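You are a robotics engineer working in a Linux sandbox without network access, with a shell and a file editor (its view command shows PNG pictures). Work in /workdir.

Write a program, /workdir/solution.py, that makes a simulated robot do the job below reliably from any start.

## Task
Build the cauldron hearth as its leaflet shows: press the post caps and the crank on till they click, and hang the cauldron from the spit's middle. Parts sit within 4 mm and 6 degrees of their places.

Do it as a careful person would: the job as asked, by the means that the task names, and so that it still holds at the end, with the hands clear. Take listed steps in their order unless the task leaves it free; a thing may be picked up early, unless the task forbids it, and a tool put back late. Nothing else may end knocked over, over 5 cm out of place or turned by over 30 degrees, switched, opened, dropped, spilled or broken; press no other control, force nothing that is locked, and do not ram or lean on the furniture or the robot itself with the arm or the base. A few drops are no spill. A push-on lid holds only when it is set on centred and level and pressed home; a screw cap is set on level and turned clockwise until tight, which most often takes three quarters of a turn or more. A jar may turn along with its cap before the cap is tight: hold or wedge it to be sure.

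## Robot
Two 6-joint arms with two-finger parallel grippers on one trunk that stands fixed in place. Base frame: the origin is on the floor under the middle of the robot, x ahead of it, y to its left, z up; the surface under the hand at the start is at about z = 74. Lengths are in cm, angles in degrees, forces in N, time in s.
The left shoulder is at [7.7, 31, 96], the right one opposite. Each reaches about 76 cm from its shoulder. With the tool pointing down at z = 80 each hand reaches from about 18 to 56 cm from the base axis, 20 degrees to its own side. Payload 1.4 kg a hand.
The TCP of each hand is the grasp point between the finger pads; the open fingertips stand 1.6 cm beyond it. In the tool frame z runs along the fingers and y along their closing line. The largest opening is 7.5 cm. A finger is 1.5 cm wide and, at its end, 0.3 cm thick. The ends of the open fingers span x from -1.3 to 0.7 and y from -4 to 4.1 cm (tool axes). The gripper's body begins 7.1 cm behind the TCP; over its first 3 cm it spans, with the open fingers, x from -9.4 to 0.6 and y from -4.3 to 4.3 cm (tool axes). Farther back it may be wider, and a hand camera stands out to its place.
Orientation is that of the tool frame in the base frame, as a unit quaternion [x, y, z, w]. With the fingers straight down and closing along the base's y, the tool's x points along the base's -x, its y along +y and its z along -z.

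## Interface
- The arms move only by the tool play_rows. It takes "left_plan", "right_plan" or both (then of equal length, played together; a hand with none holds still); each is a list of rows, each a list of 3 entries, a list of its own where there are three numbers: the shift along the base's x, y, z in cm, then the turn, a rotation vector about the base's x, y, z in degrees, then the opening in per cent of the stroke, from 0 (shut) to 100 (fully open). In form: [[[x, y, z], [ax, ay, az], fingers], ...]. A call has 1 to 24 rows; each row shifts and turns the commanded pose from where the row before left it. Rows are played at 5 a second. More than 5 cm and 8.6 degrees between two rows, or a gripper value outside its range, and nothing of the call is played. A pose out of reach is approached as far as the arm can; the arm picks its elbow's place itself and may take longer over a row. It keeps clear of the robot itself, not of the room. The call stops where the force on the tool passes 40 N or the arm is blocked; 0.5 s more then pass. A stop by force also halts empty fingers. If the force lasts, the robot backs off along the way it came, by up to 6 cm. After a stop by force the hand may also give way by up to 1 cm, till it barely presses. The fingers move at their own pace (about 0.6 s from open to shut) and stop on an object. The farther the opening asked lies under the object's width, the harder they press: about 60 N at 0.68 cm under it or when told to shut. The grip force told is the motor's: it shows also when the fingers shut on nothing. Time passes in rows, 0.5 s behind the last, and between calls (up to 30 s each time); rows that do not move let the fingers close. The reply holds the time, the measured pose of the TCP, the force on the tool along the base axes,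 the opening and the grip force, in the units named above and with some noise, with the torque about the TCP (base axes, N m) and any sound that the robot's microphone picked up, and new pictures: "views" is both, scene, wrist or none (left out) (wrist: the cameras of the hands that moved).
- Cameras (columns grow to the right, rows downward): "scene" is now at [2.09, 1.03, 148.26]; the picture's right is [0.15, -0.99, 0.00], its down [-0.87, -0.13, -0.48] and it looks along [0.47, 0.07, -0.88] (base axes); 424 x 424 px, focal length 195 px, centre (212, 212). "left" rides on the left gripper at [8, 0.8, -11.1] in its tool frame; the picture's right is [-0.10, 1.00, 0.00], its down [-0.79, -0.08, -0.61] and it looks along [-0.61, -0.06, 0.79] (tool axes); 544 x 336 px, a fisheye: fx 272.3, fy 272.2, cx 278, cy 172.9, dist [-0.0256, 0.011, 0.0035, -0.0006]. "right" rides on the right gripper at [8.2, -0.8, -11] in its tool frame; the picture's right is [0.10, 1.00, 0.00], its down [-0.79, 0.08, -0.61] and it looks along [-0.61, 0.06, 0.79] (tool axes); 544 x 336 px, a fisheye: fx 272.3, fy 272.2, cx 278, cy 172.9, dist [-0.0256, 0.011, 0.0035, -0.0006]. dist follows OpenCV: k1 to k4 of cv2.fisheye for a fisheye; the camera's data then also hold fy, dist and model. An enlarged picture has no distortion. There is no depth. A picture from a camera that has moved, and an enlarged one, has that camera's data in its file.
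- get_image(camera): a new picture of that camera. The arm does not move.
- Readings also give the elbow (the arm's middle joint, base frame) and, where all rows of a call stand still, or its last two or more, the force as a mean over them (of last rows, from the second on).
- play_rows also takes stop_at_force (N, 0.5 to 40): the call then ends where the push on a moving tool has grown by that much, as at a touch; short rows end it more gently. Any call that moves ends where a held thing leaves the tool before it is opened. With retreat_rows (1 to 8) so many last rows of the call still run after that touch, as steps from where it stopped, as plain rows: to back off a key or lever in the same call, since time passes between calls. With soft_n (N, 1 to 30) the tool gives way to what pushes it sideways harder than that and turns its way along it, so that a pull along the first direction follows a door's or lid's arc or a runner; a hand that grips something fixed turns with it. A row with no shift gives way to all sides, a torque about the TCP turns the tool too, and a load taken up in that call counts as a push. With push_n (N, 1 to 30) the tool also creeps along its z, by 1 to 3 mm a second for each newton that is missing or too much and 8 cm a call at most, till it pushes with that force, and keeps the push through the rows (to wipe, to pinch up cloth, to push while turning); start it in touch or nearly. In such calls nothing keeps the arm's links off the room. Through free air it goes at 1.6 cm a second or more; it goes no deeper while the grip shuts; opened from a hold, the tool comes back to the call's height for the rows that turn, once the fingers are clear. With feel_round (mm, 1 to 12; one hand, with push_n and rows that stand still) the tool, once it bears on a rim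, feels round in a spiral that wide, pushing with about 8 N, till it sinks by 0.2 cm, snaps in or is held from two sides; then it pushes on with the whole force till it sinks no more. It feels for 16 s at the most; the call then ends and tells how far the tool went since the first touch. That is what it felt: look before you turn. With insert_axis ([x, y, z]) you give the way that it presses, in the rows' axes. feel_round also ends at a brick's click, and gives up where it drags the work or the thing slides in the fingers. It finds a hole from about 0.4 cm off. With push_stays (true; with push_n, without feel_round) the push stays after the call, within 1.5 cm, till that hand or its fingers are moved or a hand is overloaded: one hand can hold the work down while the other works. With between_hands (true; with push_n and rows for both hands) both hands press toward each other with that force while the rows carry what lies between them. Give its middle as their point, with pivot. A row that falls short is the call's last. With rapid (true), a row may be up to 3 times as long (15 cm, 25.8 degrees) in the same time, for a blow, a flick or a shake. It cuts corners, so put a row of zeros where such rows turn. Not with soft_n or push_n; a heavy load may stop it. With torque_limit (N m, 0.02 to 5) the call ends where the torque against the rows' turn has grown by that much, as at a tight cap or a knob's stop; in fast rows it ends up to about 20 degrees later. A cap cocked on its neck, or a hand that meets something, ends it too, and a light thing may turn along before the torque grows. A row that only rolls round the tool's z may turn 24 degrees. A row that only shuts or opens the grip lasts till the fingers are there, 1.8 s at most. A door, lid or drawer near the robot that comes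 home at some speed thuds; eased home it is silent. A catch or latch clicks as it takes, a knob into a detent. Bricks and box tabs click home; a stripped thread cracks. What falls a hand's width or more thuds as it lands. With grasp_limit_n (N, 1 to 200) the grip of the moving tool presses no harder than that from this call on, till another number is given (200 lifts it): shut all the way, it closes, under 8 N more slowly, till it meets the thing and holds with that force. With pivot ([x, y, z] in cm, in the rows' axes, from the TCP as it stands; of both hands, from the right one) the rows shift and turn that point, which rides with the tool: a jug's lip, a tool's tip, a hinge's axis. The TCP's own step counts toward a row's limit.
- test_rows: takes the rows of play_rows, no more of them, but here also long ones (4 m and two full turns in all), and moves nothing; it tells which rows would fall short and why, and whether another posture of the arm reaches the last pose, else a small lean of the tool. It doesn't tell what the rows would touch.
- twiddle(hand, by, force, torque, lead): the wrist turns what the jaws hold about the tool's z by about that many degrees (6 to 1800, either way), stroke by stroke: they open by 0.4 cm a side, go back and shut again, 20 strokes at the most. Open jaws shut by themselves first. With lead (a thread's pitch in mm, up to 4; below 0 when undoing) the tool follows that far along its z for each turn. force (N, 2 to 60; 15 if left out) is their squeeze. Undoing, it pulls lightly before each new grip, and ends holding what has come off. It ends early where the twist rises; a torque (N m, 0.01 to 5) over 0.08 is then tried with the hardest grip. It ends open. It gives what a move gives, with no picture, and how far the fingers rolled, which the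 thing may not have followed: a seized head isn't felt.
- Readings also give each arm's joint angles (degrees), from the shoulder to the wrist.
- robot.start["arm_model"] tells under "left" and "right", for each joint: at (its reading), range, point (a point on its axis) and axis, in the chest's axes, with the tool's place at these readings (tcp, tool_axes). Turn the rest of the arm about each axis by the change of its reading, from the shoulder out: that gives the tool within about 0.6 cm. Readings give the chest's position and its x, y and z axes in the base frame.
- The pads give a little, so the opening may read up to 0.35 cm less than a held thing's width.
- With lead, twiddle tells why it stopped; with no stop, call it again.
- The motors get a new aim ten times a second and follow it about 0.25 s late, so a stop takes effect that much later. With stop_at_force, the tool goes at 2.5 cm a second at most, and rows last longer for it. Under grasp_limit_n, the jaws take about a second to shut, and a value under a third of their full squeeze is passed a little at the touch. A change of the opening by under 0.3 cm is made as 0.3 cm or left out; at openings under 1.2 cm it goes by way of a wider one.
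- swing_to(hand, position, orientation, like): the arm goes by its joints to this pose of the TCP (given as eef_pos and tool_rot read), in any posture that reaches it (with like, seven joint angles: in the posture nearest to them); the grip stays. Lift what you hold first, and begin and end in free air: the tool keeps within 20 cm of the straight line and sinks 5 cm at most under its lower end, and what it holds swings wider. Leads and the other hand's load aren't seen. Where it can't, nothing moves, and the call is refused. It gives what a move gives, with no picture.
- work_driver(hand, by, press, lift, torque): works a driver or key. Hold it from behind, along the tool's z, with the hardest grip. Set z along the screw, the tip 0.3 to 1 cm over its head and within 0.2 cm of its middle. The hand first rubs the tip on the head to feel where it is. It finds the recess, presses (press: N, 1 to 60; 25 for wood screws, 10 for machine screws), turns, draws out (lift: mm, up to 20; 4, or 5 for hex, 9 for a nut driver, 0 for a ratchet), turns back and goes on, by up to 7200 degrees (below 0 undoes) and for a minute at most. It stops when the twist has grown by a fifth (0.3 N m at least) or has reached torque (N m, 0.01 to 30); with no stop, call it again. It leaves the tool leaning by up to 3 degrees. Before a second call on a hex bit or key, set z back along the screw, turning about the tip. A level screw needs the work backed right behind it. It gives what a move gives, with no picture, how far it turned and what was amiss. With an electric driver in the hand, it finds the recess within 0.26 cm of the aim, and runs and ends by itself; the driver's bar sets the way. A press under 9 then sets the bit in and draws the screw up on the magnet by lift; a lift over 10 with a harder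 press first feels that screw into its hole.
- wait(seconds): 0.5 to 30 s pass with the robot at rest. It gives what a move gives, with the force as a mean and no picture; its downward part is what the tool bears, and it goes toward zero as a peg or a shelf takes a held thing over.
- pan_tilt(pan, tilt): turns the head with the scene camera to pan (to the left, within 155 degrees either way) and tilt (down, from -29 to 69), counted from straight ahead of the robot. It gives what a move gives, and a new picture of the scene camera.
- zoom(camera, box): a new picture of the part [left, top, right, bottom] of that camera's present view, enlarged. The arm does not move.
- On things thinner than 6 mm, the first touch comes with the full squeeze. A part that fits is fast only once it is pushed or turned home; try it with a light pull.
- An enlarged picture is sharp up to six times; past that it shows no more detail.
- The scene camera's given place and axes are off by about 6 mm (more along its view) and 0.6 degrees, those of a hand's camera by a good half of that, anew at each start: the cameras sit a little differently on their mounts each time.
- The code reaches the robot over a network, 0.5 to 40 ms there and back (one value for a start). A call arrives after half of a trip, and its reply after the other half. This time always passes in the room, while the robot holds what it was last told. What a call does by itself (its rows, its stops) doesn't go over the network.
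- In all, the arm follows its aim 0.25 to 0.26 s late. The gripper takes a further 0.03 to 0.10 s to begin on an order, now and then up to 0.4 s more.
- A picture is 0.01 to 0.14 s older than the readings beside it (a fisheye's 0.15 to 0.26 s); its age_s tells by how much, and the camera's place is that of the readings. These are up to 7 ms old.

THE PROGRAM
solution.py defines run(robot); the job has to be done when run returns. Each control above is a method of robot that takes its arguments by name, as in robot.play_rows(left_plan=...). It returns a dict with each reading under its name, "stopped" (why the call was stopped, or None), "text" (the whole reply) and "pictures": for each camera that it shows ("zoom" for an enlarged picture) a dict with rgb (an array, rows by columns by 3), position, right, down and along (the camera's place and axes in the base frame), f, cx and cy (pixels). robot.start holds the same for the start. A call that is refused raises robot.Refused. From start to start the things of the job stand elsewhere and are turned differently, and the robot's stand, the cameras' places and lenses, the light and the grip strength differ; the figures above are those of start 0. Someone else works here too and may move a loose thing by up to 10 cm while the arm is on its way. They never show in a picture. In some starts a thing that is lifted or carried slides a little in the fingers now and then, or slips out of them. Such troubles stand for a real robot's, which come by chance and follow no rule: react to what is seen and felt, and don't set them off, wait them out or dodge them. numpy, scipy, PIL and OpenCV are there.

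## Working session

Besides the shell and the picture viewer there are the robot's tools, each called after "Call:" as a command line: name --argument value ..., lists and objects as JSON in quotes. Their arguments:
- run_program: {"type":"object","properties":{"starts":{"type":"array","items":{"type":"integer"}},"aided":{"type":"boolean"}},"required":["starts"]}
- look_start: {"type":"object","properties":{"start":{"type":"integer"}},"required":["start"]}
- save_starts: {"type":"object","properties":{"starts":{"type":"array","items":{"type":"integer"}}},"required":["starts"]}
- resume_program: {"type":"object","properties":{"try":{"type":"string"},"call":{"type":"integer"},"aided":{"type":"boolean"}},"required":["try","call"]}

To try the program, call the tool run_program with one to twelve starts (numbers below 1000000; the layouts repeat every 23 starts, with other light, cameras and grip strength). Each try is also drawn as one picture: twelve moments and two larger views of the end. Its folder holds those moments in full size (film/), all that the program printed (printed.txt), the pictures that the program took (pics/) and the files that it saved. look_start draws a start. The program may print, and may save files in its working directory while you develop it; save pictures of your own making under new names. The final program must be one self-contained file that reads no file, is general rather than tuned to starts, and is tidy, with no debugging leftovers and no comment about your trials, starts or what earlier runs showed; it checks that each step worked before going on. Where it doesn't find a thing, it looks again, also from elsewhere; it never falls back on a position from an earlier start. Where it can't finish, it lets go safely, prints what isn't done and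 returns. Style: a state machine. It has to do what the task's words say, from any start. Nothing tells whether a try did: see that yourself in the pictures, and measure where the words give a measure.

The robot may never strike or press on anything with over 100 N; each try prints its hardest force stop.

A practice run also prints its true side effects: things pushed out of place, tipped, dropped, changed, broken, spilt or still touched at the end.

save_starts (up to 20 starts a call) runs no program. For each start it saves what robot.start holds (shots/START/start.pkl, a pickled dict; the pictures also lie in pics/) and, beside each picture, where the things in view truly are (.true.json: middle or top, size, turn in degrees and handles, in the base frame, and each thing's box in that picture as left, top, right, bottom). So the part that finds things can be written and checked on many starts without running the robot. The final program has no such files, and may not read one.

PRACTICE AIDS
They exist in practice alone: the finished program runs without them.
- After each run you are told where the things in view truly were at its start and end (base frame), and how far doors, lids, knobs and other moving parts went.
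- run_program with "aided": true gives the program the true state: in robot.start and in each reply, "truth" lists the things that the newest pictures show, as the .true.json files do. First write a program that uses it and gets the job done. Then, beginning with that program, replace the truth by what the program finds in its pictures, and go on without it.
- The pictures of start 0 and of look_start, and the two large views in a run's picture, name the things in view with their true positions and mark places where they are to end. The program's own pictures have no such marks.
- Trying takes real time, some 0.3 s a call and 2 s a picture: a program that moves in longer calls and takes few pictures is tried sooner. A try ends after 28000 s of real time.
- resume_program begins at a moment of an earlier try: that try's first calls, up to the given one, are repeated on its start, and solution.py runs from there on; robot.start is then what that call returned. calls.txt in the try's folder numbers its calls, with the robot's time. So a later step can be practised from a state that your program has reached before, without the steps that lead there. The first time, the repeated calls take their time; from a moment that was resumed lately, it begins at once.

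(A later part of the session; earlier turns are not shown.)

View /tmp/o.png

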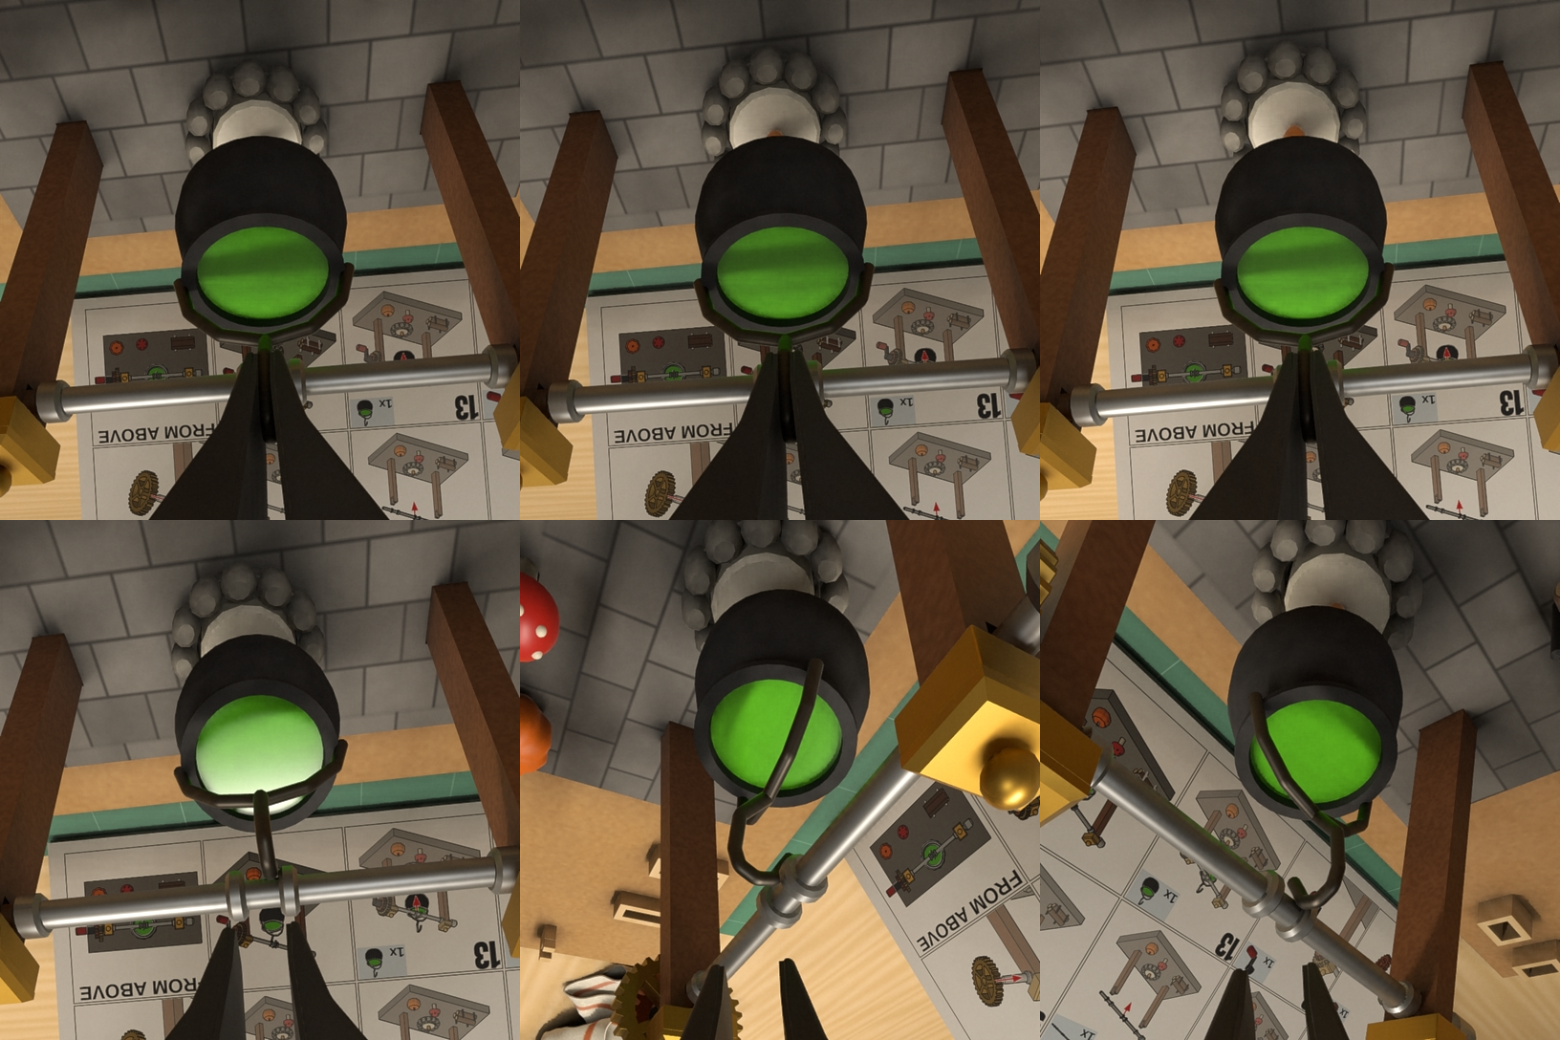

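```bash
cd /workdir; ls; wc -l src/*; cat dev.sh; cat src/65_seats.py
```

```text
__pycache__
dev.sh
lab
ls_starts.py
mk.sh
mont.py
o16.py
o19.py
o20.py
old
pics
runs
shots
solution.py
src
start0
v
    11 src/00_head.py
   263 src/10_geometry.py
   292 src/20_vision.py
    95 src/25_colour.py
   226 src/30_kit.py
   299 src/35_world.py
   162 src/40_kinematics.py
    53 src/45_hand.py
   139 src/50_space.py
   132 src/55_grips.py
   320 src/60_arm.py
   246 src/65_seats.py
    84 src/68_plan.py
   138 src/70_search.py
   516 src/80_job.py
  2976 total
#!/bin/bash
# dev.sh "python dict items"  [extra.py]
cd /workdir; (cat src/*.py lab/dev.py $2; echo "CFG=dict($1)") > solution.py; python3 -m py_compile solution.py
# ---------------------------------------------------------------- where the parts belong

FIRM_PUSH, HARDEST_PUSH = 17, 28


class Seat:
    """A part's place in the model.

    The part comes in along way (in its own axes). Its tip meets the opening when it has depth left to go;
    it is carried there from stand_off short of its place and pushed in with push newtons. turns are the
    angles about its own z at which it may be put on, each with its drawback. lows are the sides that may
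    lead when it has to enter leaning. The seat yields by give before it resists. play is how far the part can
    shift (cm) and turn (degrees) in its place."""

    def __init__(self, kind, base, local, depth, stand_off, way=-EZ, tip=(0, 0, 0), push=3.0, clicks=False,
                 turns=((0, 0.0),), lows=(), give=0.0, play=((0.1, 0.1, 0.03), (0.5, 0.5, 1))):
        self.kind, self.base, self.local, self.part = kind, base, local, None
        self.turns, self.turn, self.lows = turns, 0, np.reshape(lows, (-1, 3))
        self.depth, self.stand_off, self.push, self.clicks = depth, stand_off, push, clicks
        self.entry = depth - min(0.45, 0.55 * depth)
        self.local_way, self.tip = np.array(way, float), np.array(tip, float)
        self.give, self.play, self.clicked = give, play, False
        self.setbacks = self.presses = self.adjustments = 0

    @property
    def bases(self):
        """The parts that it rests on."""
        return [self.base.part] if isinstance(self.base, Seat) else []

    @property
    def T(self):
        if not isinstance(self.base, Seat):
            return self.base.T @ self.local
        nominal = self.base.T
        return (self.base.kind.nearest(self.base.part.T, nominal) if self.base.part else nominal) @ self.turned()

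    def turned(self):
        return self.local @ pose(turn(EZ, self.turn))

    @property
    def way(self):
        return self.T[:3, :3] @ self.local_way

    def short(self, distance):
        return shift(-distance * self.way) @ self.T

    def course(self):
        """The part's poses from its place outward."""
        return [self.short(d) for d in (0, self.depth, self.stand_off)]

    def watch(self):
        T = self.course()[-2]
        return carry(T, self.tip), self.way, T

    def miss(self, part):
        """How far (cm) a part's tip lies short of its place and beside it, and by how many degrees it is turned."""
        T = self.kind.nearest(part.T, self.T)
        off = carry(self.T, self.tip) - carry(T, self.tip)
        return off @ self.way, np.linalg.norm(np.cross(off, self.way)), gap(T, self.T)[1]

    def has_entered(self, part, slack=0.0):
        short, beside, _ = self.miss(part)
        return short < self.entry + slack and beside < 0.35 and abs(part.T[:3, 2] @ self.T[:3, 2]) > 0.98

    def holds(self, part, slack=0.3):
        short, beside, turned = self.miss(part)
        return np.hypot(max(short, 0), beside) < slack and turned < 17 * slack

    def way_out(self, part):
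        """The poses by which a part gets clear, if it is in the seat or at its opening."""
        short, beside, _ = self.miss(part)
        if short < self.depth + 1 and beside < 1:
            return [shift(-(1.5 + max(self.depth - short, 0)) * self.way) @ part.T]
        return []

    def guesses(self, part):
        """The poses that a part may have come to once it was let go here."""
        return [part.T, self.kind.nearest(self.T, part.T)]

    def rest(self, part):
        """Keep the estimate of a seated part within the play that it has there."""
        T, (cm, degrees) = self.kind.nearest(self.T, part.T), self.play
        axes, limit = self.T[:3, :3], np.array([cm, np.radians(degrees)])
        part.T = nudge(T, (np.clip(twist(part.T, T).reshape(2, 3) @ axes, -limit, limit) @ axes.T).ravel())
        part.doubt = spread(np.minimum(cm, 0.3), np.minimum(degrees, 5), part.parent.T[:3, :3].T @ axes)

    def strain(self, arm, hands):
        """What speaks against each of some hand poses for pressing a part till it clicks."""
        if not self.clicks:
            return 0.0
        strength = arm.chain.strength(arm.calibration.posture(hands), self.T[:3, 3], self.way)
        return 30 * np.maximum(np.nan_to_num(FIRM_PUSH / strength) - 0.7, 0) ** 2

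    def costs(self, grips, space):
        """For each grip the least that speaks against it here, and the turn and the twin that go with that."""
        costs = []
        for self.turn, drawback in self.turns:
            drawback += self.strain(space.arm, self.T @ grips.poses)
            costs.append(grips.costs(space, self.course(), LEAVE_SLACK, self.watch()) + drawback)
        best = np.hstack(costs).argmin(1)
        return np.hstack(costs).min(1), np.array(self.turns)[best // costs[0].shape[1], 0], best % costs[0].shape[1]


class LogSeat(Seat):
    """A log may roll between the pins; the second goes beside the first, the third on both."""

    def __init__(self, kind, slab, below):
        z, depth = (1.91, 0.5) if len(below) == 2 else (0.7, 1.9)
        super().__init__(kind, slab, pose(ALONG_Y, (*WOODPILE, z)), depth, 5.5 - z, way=EY, push=1.0,
                         play=((1.5, 0.05, 1.0), (1, 20, 1)))
        self.below = below

    @property
    def bases(self):
        return [seat.part for seat in self.below]

    @property
    def T(self):
        across = [log.local[0, 3] - WOODPILE[0] for log in self.bases if log]
        x = (0.71, -0.71 * np.sign(sum(across) + 1e-9), sum(across) / 2)[len(self.below)]
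        return self.base.T @ shift(x, 0, 0) @ self.local

    def guesses(self, part):
        return super().guesses(part) if self.below else [self.base.T @ shift(x, 0, 0) @ self.local for x in (0.7, 0, -0.7)]

    def holds(self, part, slack=0.3):
        x, y, z = np.abs(part.local[:3, 3] - carry(inverse(self.base.T), self.T[:3, 3]))
        roll, skew = (0.1, 0) if self.below else (1.4, 15)
        return x < slack + roll and y < 0.75 * slack and z < slack and self.miss(part)[2] < 17 * slack + skew


class PostSeat(Seat):
    """A post that is jolted may jam in its socket at a slant, in degrees toward the leaflet."""

    def __init__(self, kind, slab, socket):
        super().__init__(kind, slab, shift(*socket, -HOLE_DEPTH), HOLE_DEPTH, 5.0, lows=rectangle(0.54, 0.72, 0),
                         play=((0.03, 0.03, 0.02), (0.3, 0.2, 1)))
        self.slant = 0.0

    @property
    def T(self):
        return super().T @ pose(turn(EY, self.slant))


class SpitSeat(Seat):
    """The spit lies in the forks as the posts happen to lean."""

    def __init__(self, kind, slab, posts):
        super().__init__(kind, slab, pose(ALONG_Y, (RECESS[0], 0, SPIT_HEIGHT)), 1.4, 4.0, way=EY,
                         play=((0.05, 0.03, 0.3), (0.2, 0.4, 1)))
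        self.posts = posts

    @property
    def bases(self):
        return [seat.part for seat in self.posts]

    @property
    def T(self):
        nominal = self.base.T @ self.local
        if not all(self.bases):
            return nominal
        left, right = (carry(post.T, (0, 0, SPIT_HEIGHT + HOLE_DEPTH)) for post in self.bases)
        return pose(turn_onto(nominal[:3, 2], left - right) @ nominal[:3, :3], (left + right) / 2)


class CrankSeat(Seat):
    """The right hand puts the crank on, turned as it suits, while the left holds the spit by its knob."""

    def __init__(self, *args, **more):
        super().__init__(*args, **more)
        self.entry = 0.62

    def costs(self, grips, space):
        cost, turns, twins = super().costs(grips, space)
        return cost + (np.inf if space.arm.side > 0 else 0), turns, twins

    def guesses(self, part):
        return [part.T @ pose(R) for R in spins(15)]

    def holds(self, part, slack=0.3):
        """Whether it is on, whichever way it points."""
        short, beside, _ = self.miss(part)
        return np.hypot(max(short, 0), beside) < slack and angle(part.T[:3, 2], self.way) < 17 * slack

    def arc(self, part, share):
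        """The crank's poses while it is turned for a share of the way till it hangs down."""
        R = self.T[:3, :3].T @ part.T[:3, :3]
        degrees = np.degrees(np.arctan2(R[1, 0], R[0, 0]))
        return [self.T @ pose(turn(EZ, degrees * (1 - k))) for k in np.linspace(0, share, 7)]


class HookSeat(Seat):
    """The cauldron, held by its hook, is let down beside the spit and drawn up to it."""

    # From the seat outward: the x and z of the spit's axis in the cauldron's frame.
    COURSE = ((0.0, 8.25), (0.3, 7.95), (0.9, 7.6), (2.2, 7.6), (4.4, 7.6), (4.4, 4.5), (4.4, -2.0))

    @property
    def T(self):
        """Halfway between the spit's middle and the hearth's, as the spit has play along its axis."""
        T = super().T
        return T @ shift(0, carry(inverse(T), self.base.T[:3, 3])[1] / 2, 0)

    def course(self):
        return [self.T @ shift(-x, 0, HOOK_HEIGHT - z) for x, z in self.COURSE]

    def way_out(self, part):
        course = self.course()
        distances = [self.kind.apart(T, part.T) for T in course]
        return course[max(np.argmin(distances), 1):] if min(distances) < 1.5 else []

    def watch(self):
        return carry(self.T, self.tip), self.way, self.course()[2]


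def make_seats(world):
    """The seats in the order of the leaflet's steps."""
    kinds, slab = world.kinds, world.slab

    def on_slab(name, place, z, depth, stand_off, **more):
        return Seat(kinds[name], slab, shift(*place, z), depth, stand_off, **more)

    def on_spit(sort, name, z, depth, **more):
        return sort(kinds[name], spit, pose(turn(EZ, 90), (0, 0, z)), depth, depth + 2.5, way=EZ, **more)

    logs = []
    for _ in range(3):
        logs.append(LogSeat(kinds["log"], slab, logs[:]))
    rim = circle(0.3, 0, 8)
    posts = [PostSeat(kinds["post"], slab, socket) for socket in SOCKETS]
    spit = SpitSeat(kinds["spit"], slab, posts)
    gear = dict(tip=(0, 0, 0.39), push=1.5, give=0.9, play=((0.04, 0.04, 0.3), (2, 2, 1)))
    hook = inverse(pose(ALONG_Y)) @ pose(turn(EZ, 180), (0, 0, -HOOK_HEIGHT))
    return [on_slab("flame", RECESS, -RECESS_DEPTH, RECESS_DEPTH, 4.5),
            on_slab("ring", RECESS, 0, 2.0 - RECESS_DEPTH, 5.5),
            *logs,
            on_slab("toadstool", TOADSTOOL_HOLE, -HOLE_DEPTH, HOLE_DEPTH, 4.5, lows=rim),
            on_slab("pumpkin", PUMPKIN_HOLE, -HOLE_DEPTH, HOLE_DEPTH, 4.5, lows=rim),
            *posts, spit,
            *[Seat(kinds["cap"], post, shift(0, 0, POST_LENGTH - CAP_DEPTH), CAP_DEPTH, 3.5, clicks=True)
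              for post in posts],
            on_spit(Seat, "big gear", -9.23, 2.76, **gear),
            on_spit(Seat, "little gear", -10.03, 1.96, **gear),
            on_spit(CrankSeat, "crank", -10.45, 1.15, push=2.5, clicks=True, play=((0.03, 0.03, 0.1), (0.5, 0.5, 5)),
                    turns=[(a, abs(a) / 45) for a in (0, 45, -45, 90, -90, 135, -135)]),
            HookSeat(kinds["cauldron"], spit, hook, 1.0, 4.0, tip=(0, 0, HOOK_HEIGHT), turns=((0, 0.0), (180, 40.0)))]
```

```bash
cd /workdir; cat src/80_job.py
```

```text
# ---------------------------------------------------------------- the job

SQUEEZE, LEAN, MOST_SETBACKS = 45, 14, 12


class Job:
    """The state machine: each state is a method that returns the next one."""

    def __init__(self, robot):
        self.world = World(make_kinds())
        self.arms = [Arm(robot, self.world, name) for name in ("left", "right")]
        self.arms[0].other, self.arms[1].other = self.arms[::-1]
        self.finder = Finder(robot, self.world, self.arms)
        self.seats = make_seats(self.world)
        self.seat, self.arm = self.seats[0], self.arms[0]
        self.part = self.anchor = self.passing = self.clearing = None
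        self.barred, self.tries = [], 0

    def run(self, state):
        while state:
            try:
                state = state()
            except Setback as setback:
                print("setback:", setback)
                self.seat.setbacks += 1
                state = self.recover if self.seat.setbacks < MOST_SETBACKS + 4 else self.give_up

    # -- taking stock

    def survey(self):
        if not self.finder.survey():
            raise Setback("the slab isn't to be found")
        return self.calibrate

    def calibrate(self):
        for arm in self.arms:
            arm.other.park()
            if not arm.calibrate():
                raise Setback(f"the {arm.name} hand doesn't see the slab")
        self.finder.surveyed = True
        return self.inspect

    def inspect(self):
        loose = [part for part in self.world.parts if not part.sure]
        for part in sorted(loose, key=lambda p: (not p.found, p.middle[1])):
            self.finder.find(part)
        return self.choose

    def spares(self):
        """The loose parts of the sort whose turn it is."""
        return [part for part in self.world.parts if part.kind is self.seat.kind and not part.seat]

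    def choose(self):
        empty = [seat for seat in self.seats if not seat.part]
        if not empty:
            return self.plumb
        self.seat = empty[0]
        self.part = min(self.spares(), key=lambda p: (not p.found, np.linalg.norm(p.middle - self.seat.T[:3, 3])))
        if not self.part.sure and not self.finder.find(self.part):
            self.seat.setbacks += 2
            raise Setback(f"the {self.part.kind.name} isn't to be found")
        self.seat.clicked &= np.hypot(*self.seat.miss(self.part)[:2]) < 1.5
        placed = self.seat.clicked if self.seat.clicks else self.seat.holds(self.part)
        return self.check if placed else self.pick

    # -- taking a part

    def close_in(self, arm, part, grips, k, twin):
        """Go to a part, watching it, and shut the fingers on it; gives the hand's pose in the part's frame."""
        grip, width, planned = grips.poses[k, twin], grips.widths[k], part.T
        arm.open(width + TAKE_SLACK)
        arm.travel(part.T @ grip @ shift(0, 0, -grips.stand_offs[k]))
        arm.sight([part], guesses=part.kind.spun(part.T))
        grip = inverse(part.T) @ part.kind.nearest(part.T, planned) @ grip
        arm.grip = (width, grips.stand_offs[k])
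        arm.glide(part.T @ grip @ shift(0, 0, -grips.stand_offs[k]), part.T @ grip @ shift(0, 0, -2))
        arm.sight([part])
        arm.settle(part.T @ grip @ shift(0, 0, -1.5), within=0.15)
        arm.settle(part.T @ grip, within=0.2, stop_at_force=10)
        arm.open(0, grasp_limit_n=SQUEEZE)
        arm.play([], 3)
        if arm.is_empty() or arm.width > width + 0.3:
            part.sure = False
            raise Setback(f"the fingers missed the {part.kind.name}")
        return grip

    def take(self, arm, grips, k, twin):
        """Grip the part; the fingers have drawn it into line with them."""
        part = self.part
        grip = self.close_in(arm, part, grips, k, twin)
        miss = twist(inverse(arm.hand.T) @ part.T @ grip, pose()) * (1, 0, 1, 0, 1, 0)
        if not arm.other.held:
            part.origin = part.local
        part.parent, part.local = arm.hand, nudge(pose(), miss) @ inverse(grip)
        part.doubt = about(spread((0.15, 0.08, 0.15), 2), part.local[:3, 3])
        arm.other.held, arm.held, self.arm, self.tries = None, part, arm, 0
        self.world.clicked = False

    def let_go(self, arm):
        """Open a hand that has closed in on something, and draw it back."""
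        if arm.grip:
            width, stand_off = arm.grip
            arm.relax()
            if arm.held:
                arm.held.attach(self.world.slab)
                arm.held.doubt = spread(0.15, min(2.5, 8 / arm.held.shape.radius))
            arm.held = None
            arm.open(max(width + LEAVE_SLACK, arm.width + 0.4))
            arm.grip = None
            arm.glide(arm.hand.T @ shift(0, 0, -stand_off), step=0.7)

    def lift(self, arm):
        """Raise the part that was just taken, or draw it out of its seat; one that is caught is left where it is."""
        start = arm.hand.T
        with suppress(Setback):
            arm.lead(self.seat.way_out(self.part) or [shift(0, 0, 3) @ self.part.T], step=0.6, stop_at_force=20)
        if arm.is_empty():
            raise Setback(f"the {self.part.kind.name} has slipped from the fingers")
        if gap(arm.hand.T, start)[0] < 1:
            self.let_go(arm)
            self.part.sure = False
            raise Setback(f"the {self.part.kind.name} doesn't come free")

    def pick(self):
        part, seat = self.part, self.seat
        plan = plan_pick(self.arms, part, seat, self.barred, False)
        if plan is None and all(np.isinf(pick_costs(arm, part).min()) for arm in self.arms):
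            self.clearing = plan_clearing(self.arms, part)
            if self.clearing:
                return self.clear_away
        plan = plan or plan_pick(self.arms, part, seat, self.barred, True)
        if plan is None:
            part.sure = False
            raise Setback(f"no grip suits the {part.kind.name}")
        arm, k, twin = plan
        arm.other.park()
        self.barred.append(part.T @ part.kind.grips.poses[k, twin])
        entered = seat.has_entered(part)
        self.take(arm, part.kind.grips, k, twin)
        if (entered or seat.has_entered(part)) and not isinstance(seat, HookSeat):
            return self.steady if isinstance(seat, CrankSeat) else self.push
        self.lift(arm)
        return self.carry

    def clear_away(self):
        """Take up a part that keeps the hands from the one whose turn it is."""
        self.part, arm, k, twin = self.clearing
        self.seat.setbacks += 1
        arm.other.park()
        self.take(arm, self.part.kind.grips, k, twin)
        self.tries = 2
        self.lift(arm)
        return self.set_down

    def present_grip(self):
        return Grips(self.part.kind, inverse(self.part.local)[None], np.array(self.arm.grip[:1]), np.zeros(1))

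    def carry(self):
        arm, seat = self.arm, self.seat
        arm.sight([self.part], guesses=self.part.kind.spun(self.part.T))
        if not arm.holds_well():
            self.tries += 2
            raise Setback(f"the {self.part.kind.name} is slipping from the fingers")
        grips = self.present_grip()
        (cost,), (turned,), (twin,) = seat.costs(grips, Space(arm, alone=True, lenient=True))
        if cost > PASSING_COST + 8:
            takes = self.part.kind.grips
            costs = seat.costs(takes, Space(arm.other, [self.part], alone=True))[0] + takes.drawbacks
            self.passing = Handover(arm, grips, np.zeros(1), arm.other, takes, costs)
            if self.passing.cost + PASSING_COST < cost:
                return self.hand_over
            if np.isinf(cost):
                self.tries += 2
                raise Setback(f"the {self.part.kind.name} can't be put on as it is held")
        seat.turn = turned
        arm.other.park()
        arm.travel(seat.course()[-1] @ grips.poses[0, twin])
        return {HookSeat: self.hang, CrankSeat: self.steady}.get(type(seat), self.insert)

    def hand_over(self):
        giver, passing = self.arm, self.passing
        giver.other.park()
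        giver.travel(passing.offer)
        giver.sight([self.part])
        self.part.doubt = spread(0.3, 1.5)
        self.take(giver.other, passing.takes, *passing.take)
        self.let_go(giver)
        giver.park()
        return self.carry

    def steady(self):
        """The free hand takes the spit by its knob, pointing along it as nearly as it can."""
        arm, (spit,), way = self.arm.other, self.seat.bases, self.seat.way
        grips = spit.kind.grips_at([((0, 0, 9.75), EY, 1.6, 0)])
        cost = grips.costs(Space(arm, [spit]), [spit.T], TAKE_SLACK) + grips.drawbacks[:, None]
        cost += 6 * (spit.T @ grips.poses)[..., :3, 2] @ way
        if np.isinf(cost.min()):
            raise Setback("the spit's knob is out of reach")
        self.close_in(arm, spit, grips, *np.unravel_index(cost.argmin(), cost.shape))
        self.anchor = arm.hand.T
        return self.push if self.seat.has_entered(self.part) else self.insert

    # -- putting it on

    def aim(self, short, low=None, back=0.0):
        """The hand's pose that has the part so far short of its seat, perhaps leaning toward low and set back."""
        T = self.part.kind.nearest(self.seat.short(short), self.part.T)
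        if low is not None:
            tip = carry(T, self.seat.tip)
            T = pose(turn(np.cross(low, self.seat.way), LEAN), tip - back * low) @ shift(-tip) @ T
        return T @ inverse(self.part.local)

    @property
    def tip(self):
        """The point of the part that meets the seat first, in the tool frame."""
        return carry(inverse(self.arm.hand.T) @ self.part.kind.nearest(self.part.T, self.seat.T), self.seat.tip)

    def left_to_go(self):
        return float(self.seat.miss(self.part)[0])

    def engaged(self):
        short, beside, _ = self.seat.miss(self.part)
        return short < self.seat.entry - self.seat.give and beside < 0.42

    def sight_seat(self):
        point, bases = self.seat.watch()[0], self.seat.bases
        near = [p for p in self.world.parts if p.seat and p not in bases and np.linalg.norm(p.middle - point) < 4]
        before = self.part.local
        self.arm.sight([self.part] + bases + near, point)
        if self.part.kind.apart(before, self.part.local) > 1.5:
            raise Setback(f"the {self.part.kind.name} has slid in the fingers")

    def lows(self):
        """The sides toward which the part can lean at the opening, the best first."""
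        lows = self.seat.lows @ self.seat.T[:3, :3].T
        if not len(lows):
            return []
        hands = np.array([self.aim(self.seat.depth - 0.2, low) for low in lows])
        cost = Space(self.arm, alone=True).cost(hands, self.arm.width, 0.3)
        cost -= 2 * np.abs(unit(lows) @ self.arm.hand.T[:3, 1])
        return [lows[i] for i in np.argsort(cost) if np.isfinite(cost[i])]

    def insert(self):
        """Find the opening; later attempts allow for the camera's having misjudged its distance."""
        arm, seat = self.arm, self.seat
        self.sight_seat()
        lows = self.lows()[:3] or [None]
        for attempt, depth_error in enumerate((0, 0, 0.15, -0.15, 0.3, -0.3)):
            low = lows[attempt % len(lows)]
            arm.glide(self.aim(seat.depth + 1.3, low, 1))
            sight_line = unit(seat.watch()[0] - carry(arm.hand.T, arm.calibration.mount[:3, 3]))
            aside = shift(depth_error * np.cross(seat.way, np.cross(sight_line, seat.way)))
            for short in (0.7, 0.4):
                self.sight_seat()
                arm.settle(aside @ self.aim(seat.depth + short, low, 1), self.tip, 0.06 if low is None else 0.1, seat.way)
            if low is None:
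                self.slip_in(aside, 40 * attempt)
            else:
                self.lean_in(aside, low)
            if self.engaged():
                return self.push
            arm.relax()
            arm.glide(shift(-seat.way) @ arm.hand.T)
            self.sight_seat()
        raise Setback(f"the {self.part.kind.name} doesn't go in")

    def slip_in(self, aside, phase):
        """Go straight in; if the part is held up, rub it to and fro."""
        arm, way = self.arm, self.seat.way
        inside = aside @ self.aim(max(self.seat.depth - 0.7, 0) - self.seat.give)
        arm.bear(self.tip, (inside, 0.5 * way, 5 + int(5 * self.seat.give)))
        sides = circle(2.0, 0, 5, phase=phase)[[0, 2, 4, 1, 3]] @ turn_onto(EZ, way).T
        for side in [0 * way, *sides]:
            if not self.engaged():
                arm.bear(self.tip, (inside, way + side, 2), (inside, way, 2))

    def lean_in(self, aside, low):
        """Dip the low edge into the opening, slide it up to the wall and stand the part upright."""
        arm, depth, way = self.arm, self.seat.depth, self.seat.way
        side, across = unit(low), unit(np.cross(way, low))
        dipped, leaning, upright, inside = aside @ [self.aim(depth, low, 1), self.aim(depth, low),
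                                                    self.aim(depth - 0.3), self.aim(depth - 0.7)]
        arm.bear(self.tip, (dipped, 0, 2), (dipped, 2.5 * way, 2))
        arm.bear(self.tip, *[(leaning, 2.5 * way + push * side + rub * across, 2)
                             for push, rub in ((1.5, 0), (2.5, 1), (3, -1), (3, 1), (3, -1), (3, 0))])
        arm.bear(self.tip, (upright, 3.5 * way + 1.5 * side, 8), (inside, 2.5 * way, 3))

    def push(self):
        """Take the part down to its seat."""
        arm, seat = self.arm, self.seat
        while self.left_to_go() > 0.6 - seat.give:
            before = self.left_to_go()
            arm.bear(self.tip, (self.aim(before - 0.5), 0.5 * seat.push * seat.way, 3))
            if before - self.left_to_go() < 0.15:
                break
        if not seat.give:
            arm.bear(self.tip, (self.aim(max(self.left_to_go() - 0.6, 0)), 0, 3))
            self.sight_seat()
            if seat.miss(self.part)[1] > 0.42:
                raise Setback(f"the {self.part.kind.name} has gone past its opening")
        if isinstance(seat, LogSeat):
            if self.left_to_go() > 0.45 and len(seat.below) == 1 and seat.adjustments < 3:
                return self.roll_aside
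            arm.settle(self.aim(0.1), self.tip, 0.08, seat.way)
            return self.release
        home = self.aim(max(self.left_to_go() - 0.6, -seat.give))
        arm.bear(self.tip, (home, 0, 2), (home, seat.push * seat.way, 2))
        if isinstance(seat, CrankSeat) and self.left_to_go() > 0.38:
            raise Setback("the crank pushes the spit away")
        if seat.give:
            arm.bear(self.tip, (self.aim(min(self.left_to_go() + 0.5, max(self.left_to_go(), 0))), 0, 3))
        return self.press if seat.clicks else self.release

    def roll_aside(self):
        """The first log lies in the second one's way: roll it over to the pins, as if under a palm."""
        arm, seat = self.arm, self.seat
        seat.adjustments += 1
        over = shift(1.8 * (carry(seat.base.T, (*WOODPILE, seat.local[2, 3])) - seat.T[:3, 3]))
        arm.bear(self.tip, (over @ self.aim(1.3), seat.way, 8))
        arm.glide(over @ self.aim(seat.depth + 1), step=0.5)
        self.sight_seat()
        return self.insert

    def press(self):
        """Push harder and harder till the part clicks, then ease off."""
        arm, seat = self.arm, self.seat
        force, most = 2, min(arm.chain.strength(arm.q, seat.T[:3, 3], seat.way) * 0.85 ** self.tries, HARDEST_PUSH)
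        while force < most and not self.world.clicked:
            force = min(force + 2, most)
            self.bear_on(force, force + 1)
        seat.presses += 1
        seat.clicked |= self.world.clicked
        for force in np.arange(force - 2, -3, -3):
            self.bear_on(max(force, 0), max(force - 1, 0))
        if not seat.clicked:
            self.sight_seat()
            if not seat.has_entered(self.part, 0.25):
                raise Setback(f"the {self.part.kind.name} hasn't gone on")
        return self.release

    def bear_on(self, force, against):
        """Push the part along its way; a hand on the spit's knob pushes against it."""
        arm, other, way = self.arm, self.arm.other, self.seat.way
        arm.bear(self.tip, (self.aim(self.left_to_go()), force * way, 2))
        if other.grip:
            yielded = way * (twist(other.hand.T, self.anchor)[:3] @ way)
            other.bear((0, 0, 0.6), (shift(yielded) @ self.anchor, -against * way - EZ, 2))

    def swing(self):
        """Turn the crank, which is on, till it hangs down."""
        arm, part, grips = self.arm, self.part, self.part.kind.grips
        space = Space(arm, [part])
        for share in (1, 0.5, 0.25):
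            arc = self.seat.arc(part, share)
            cost = np.maximum(grips.costs(space, arc, TAKE_SLACK), grips.costs(space, arc[-1:], LEAVE_SLACK))[:, 0]
            if np.isfinite(cost.min()):
                self.take(arm, grips, (cost + np.abs(grips.drawbacks - 1)).argmin(), 0)
                self.sight_seat()
                arm.lead(self.seat.arc(part, share)[1:], step=0.6)
                return self.release
        raise Setback("the crank can't be turned")

    def hang(self):
        """Let the cauldron down beside the spit, and bring its hook round it."""
        for k in range(len(self.seat.COURSE) - 2, -1, -1):
            self.arm.lead([self.seat.course()[k]], step=0.6, stop_at_force=12)
            self.sight_seat()
        self.arm.settle(self.seat.course()[0] @ inverse(self.part.local), self.tip, 0.1, self.seat.way)
        return self.release

    def release(self):
        self.let_go(self.arm)
        if self.arm.other.grip:
            self.let_go(self.arm.other)
            self.arm.other.park()
        return self.check

    def check(self):
        seat, part = self.seat, self.part
        near = np.linalg.norm(self.arm.hand.T[:3, 3] - part.middle) < 15
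        if not self.finder.confirm(seat, part, 0.7 if seat.clicked else 0.3, self.arm if near else None):
            raise Setback(f"the {part.kind.name} doesn't sit right")
        if isinstance(seat, LogSeat) and not all(below.holds(below.part, 0.45) for below in seat.below):
            for below in seat.below:
                below.part.seat = below.part = None
            raise Setback("a log below has shifted")
        if seat.clicks and not seat.clicked and seat.presses < 3:
            raise Setback(f"the {part.kind.name} hasn't clicked")
        if isinstance(seat, CrankSeat):
            seat.turn, seat.clicked = 0, True
            if seat.miss(part)[2] > 3.5 and seat.adjustments < 6:
                seat.adjustments += 1
                return self.swing
        seat.rest(part)
        seat.part, part.seat, self.barred = part, seat, []
        return self.choose

    # -- setbacks and the end

    def recover(self):
        """After a setback, get the hands free of the work and see what is left to go on with."""
        arm, part, seat = self.arm, self.part, self.seat
        self.tries += 1
        while arm.effort.any() or arm.other.effort.any():
            max(self.arms, key=lambda a: np.linalg.norm(a.effort)).relax(4)
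        if arm.held:
            arm.play([], 3)
            if arm.is_empty():
                part.attach(self.world.slab)
                part.found = part.sure = False
                arm.held = None
        if arm.held and (seat.clicked or seat.clicks and self.world.clicked):
            seat.clicked = True
            return self.release
        self.let_go(arm.other)
        if not arm.held:
            self.let_go(arm)
            if not self.finder.surveyed:
                return self.survey if seat.setbacks < 3 else self.finish
            self.gauge_posts()
            return self.choose if seat.setbacks < MOST_SETBACKS else self.finish
        arm.relax()
        if seat.way_out(part):
            arm.lead(seat.way_out(part), step=0.45, stop_at_force=15)
        return self.carry if self.tries < 2 and seat.setbacks < MOST_SETBACKS else self.set_down

    def set_down(self):
        """Lay the held part on a free spot, to take it anew or to leave it there."""
        arm, part = self.arm, self.part
        arm.sees([part])
        waiting = [p for p in self.spares() if p.found and p is not part]
        T = plan_set_down(arm, next(seat for seat in self.seats if seat.kind is part.kind and not seat.part), waiting)
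        if T is None:
            raise Setback(f"there is no room to set the {part.kind.name} down")
        lying = T @ part.local
        arm.other.park()
        arm.travel(shift(0, 0, 3) @ T)
        if arm.sees([part]) and part.kind.apart(lying, T @ part.local) < 1.5:
            T = lying @ inverse(part.local)
        T = shift(0, 0, -arm.aloft(T[None])[0]) @ T
        arm.glide(shift(0, 0, 0.5) @ T)
        arm.bear(carry(part.local, part.shape.centre), (T, -1.5 * EZ, 4))
        self.let_go(arm)
        part.found, part.sure = True, False
        return self.choose if self.seat.setbacks < MOST_SETBACKS else self.finish

    def gauge_posts(self):
        """See how the posts stand, and with them all that they bear."""
        for seat in self.seats:
            if seat.part and isinstance(seat, PostSeat):
                with suppress(Setback):
                    self.finder.gauge(seat)
            if seat.part:
                seat.rest(seat.part)

    def plumb(self):
        self.gauge_posts()
        for self.seat in self.seats:
            if isinstance(self.seat.base, PostSeat) and self.seat.base.slant and self.seat.adjustments < 3:
                return self.straighten
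        return self.review

    def straighten(self):
        """Draw a post upright by its cap."""
        seat, cap, grips = self.seat, self.seat.part, self.seat.kind.grips
        self.part, seat.clicked = cap, True
        seat.adjustments += 1
        costs = np.array([grips.costs(Space(arm, [cap], alone=True), [cap.T], TAKE_SLACK) for arm in self.arms])
        costs += (grips.drawbacks + 20 * (np.abs(grips.poses[:, 0, 0, 1]) < 0.9))[:, None]
        if np.isfinite(costs.min()):
            i, k, twin = np.unravel_index(costs.argmin(), costs.shape)
            self.arms[i].other.park()
            self.take(self.arms[i], grips, k, twin)
            post, seat.base.slant = seat.base.part, 0.0
            post.T = post.kind.nearest(seat.base.T, post.T)
            self.arm.settle(self.aim(0), within=0.1, stop_at_force=10)
            self.let_go(self.arm)
        return self.plumb

    def review(self):
        """Look once more at every part that bears no other; one that has left its place has to be put on again."""
        bases = [base for seat in self.seats for base in seat.bases]
        for self.seat in self.seats:
            seat, part = self.seat, self.seat.part
            if part not in bases:
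                seat.part = part.seat = None
                if not self.finder.confirm(seat, part, 0.7 if seat.clicked else 0.4):
                    raise Setback(f"the {part.kind.name} has left its place")
                if seat.miss(part)[2] > 5 and isinstance(seat, CrankSeat):
                    raise Setback("the crank has turned")
                seat.rest(part)
                seat.part, part.seat = part, seat
        return self.finish

    def give_up(self):
        """Lower what a hand still holds till it touches something, and let go."""
        for arm in self.arms:
            with suppress(Setback):
                if arm.held:
                    T = arm.hand.T
                    arm.glide(shift(0, 0, -arm.aloft(T[None])[0]) @ T, step=0.4, stop_at_force=10)
            with suppress(Setback):
                self.let_go(arm)
        return self.finish

    def finish(self):
        for arm in self.arms:
            with suppress(Setback):
                arm.park()
        undone = [seat.kind.name for seat in self.seats if not seat.part]
        print("not done: " + ", ".join(undone) if undone else "the hearth is built")


def run(robot):
    job = Job(robot)
    job.run(job.survey)
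```

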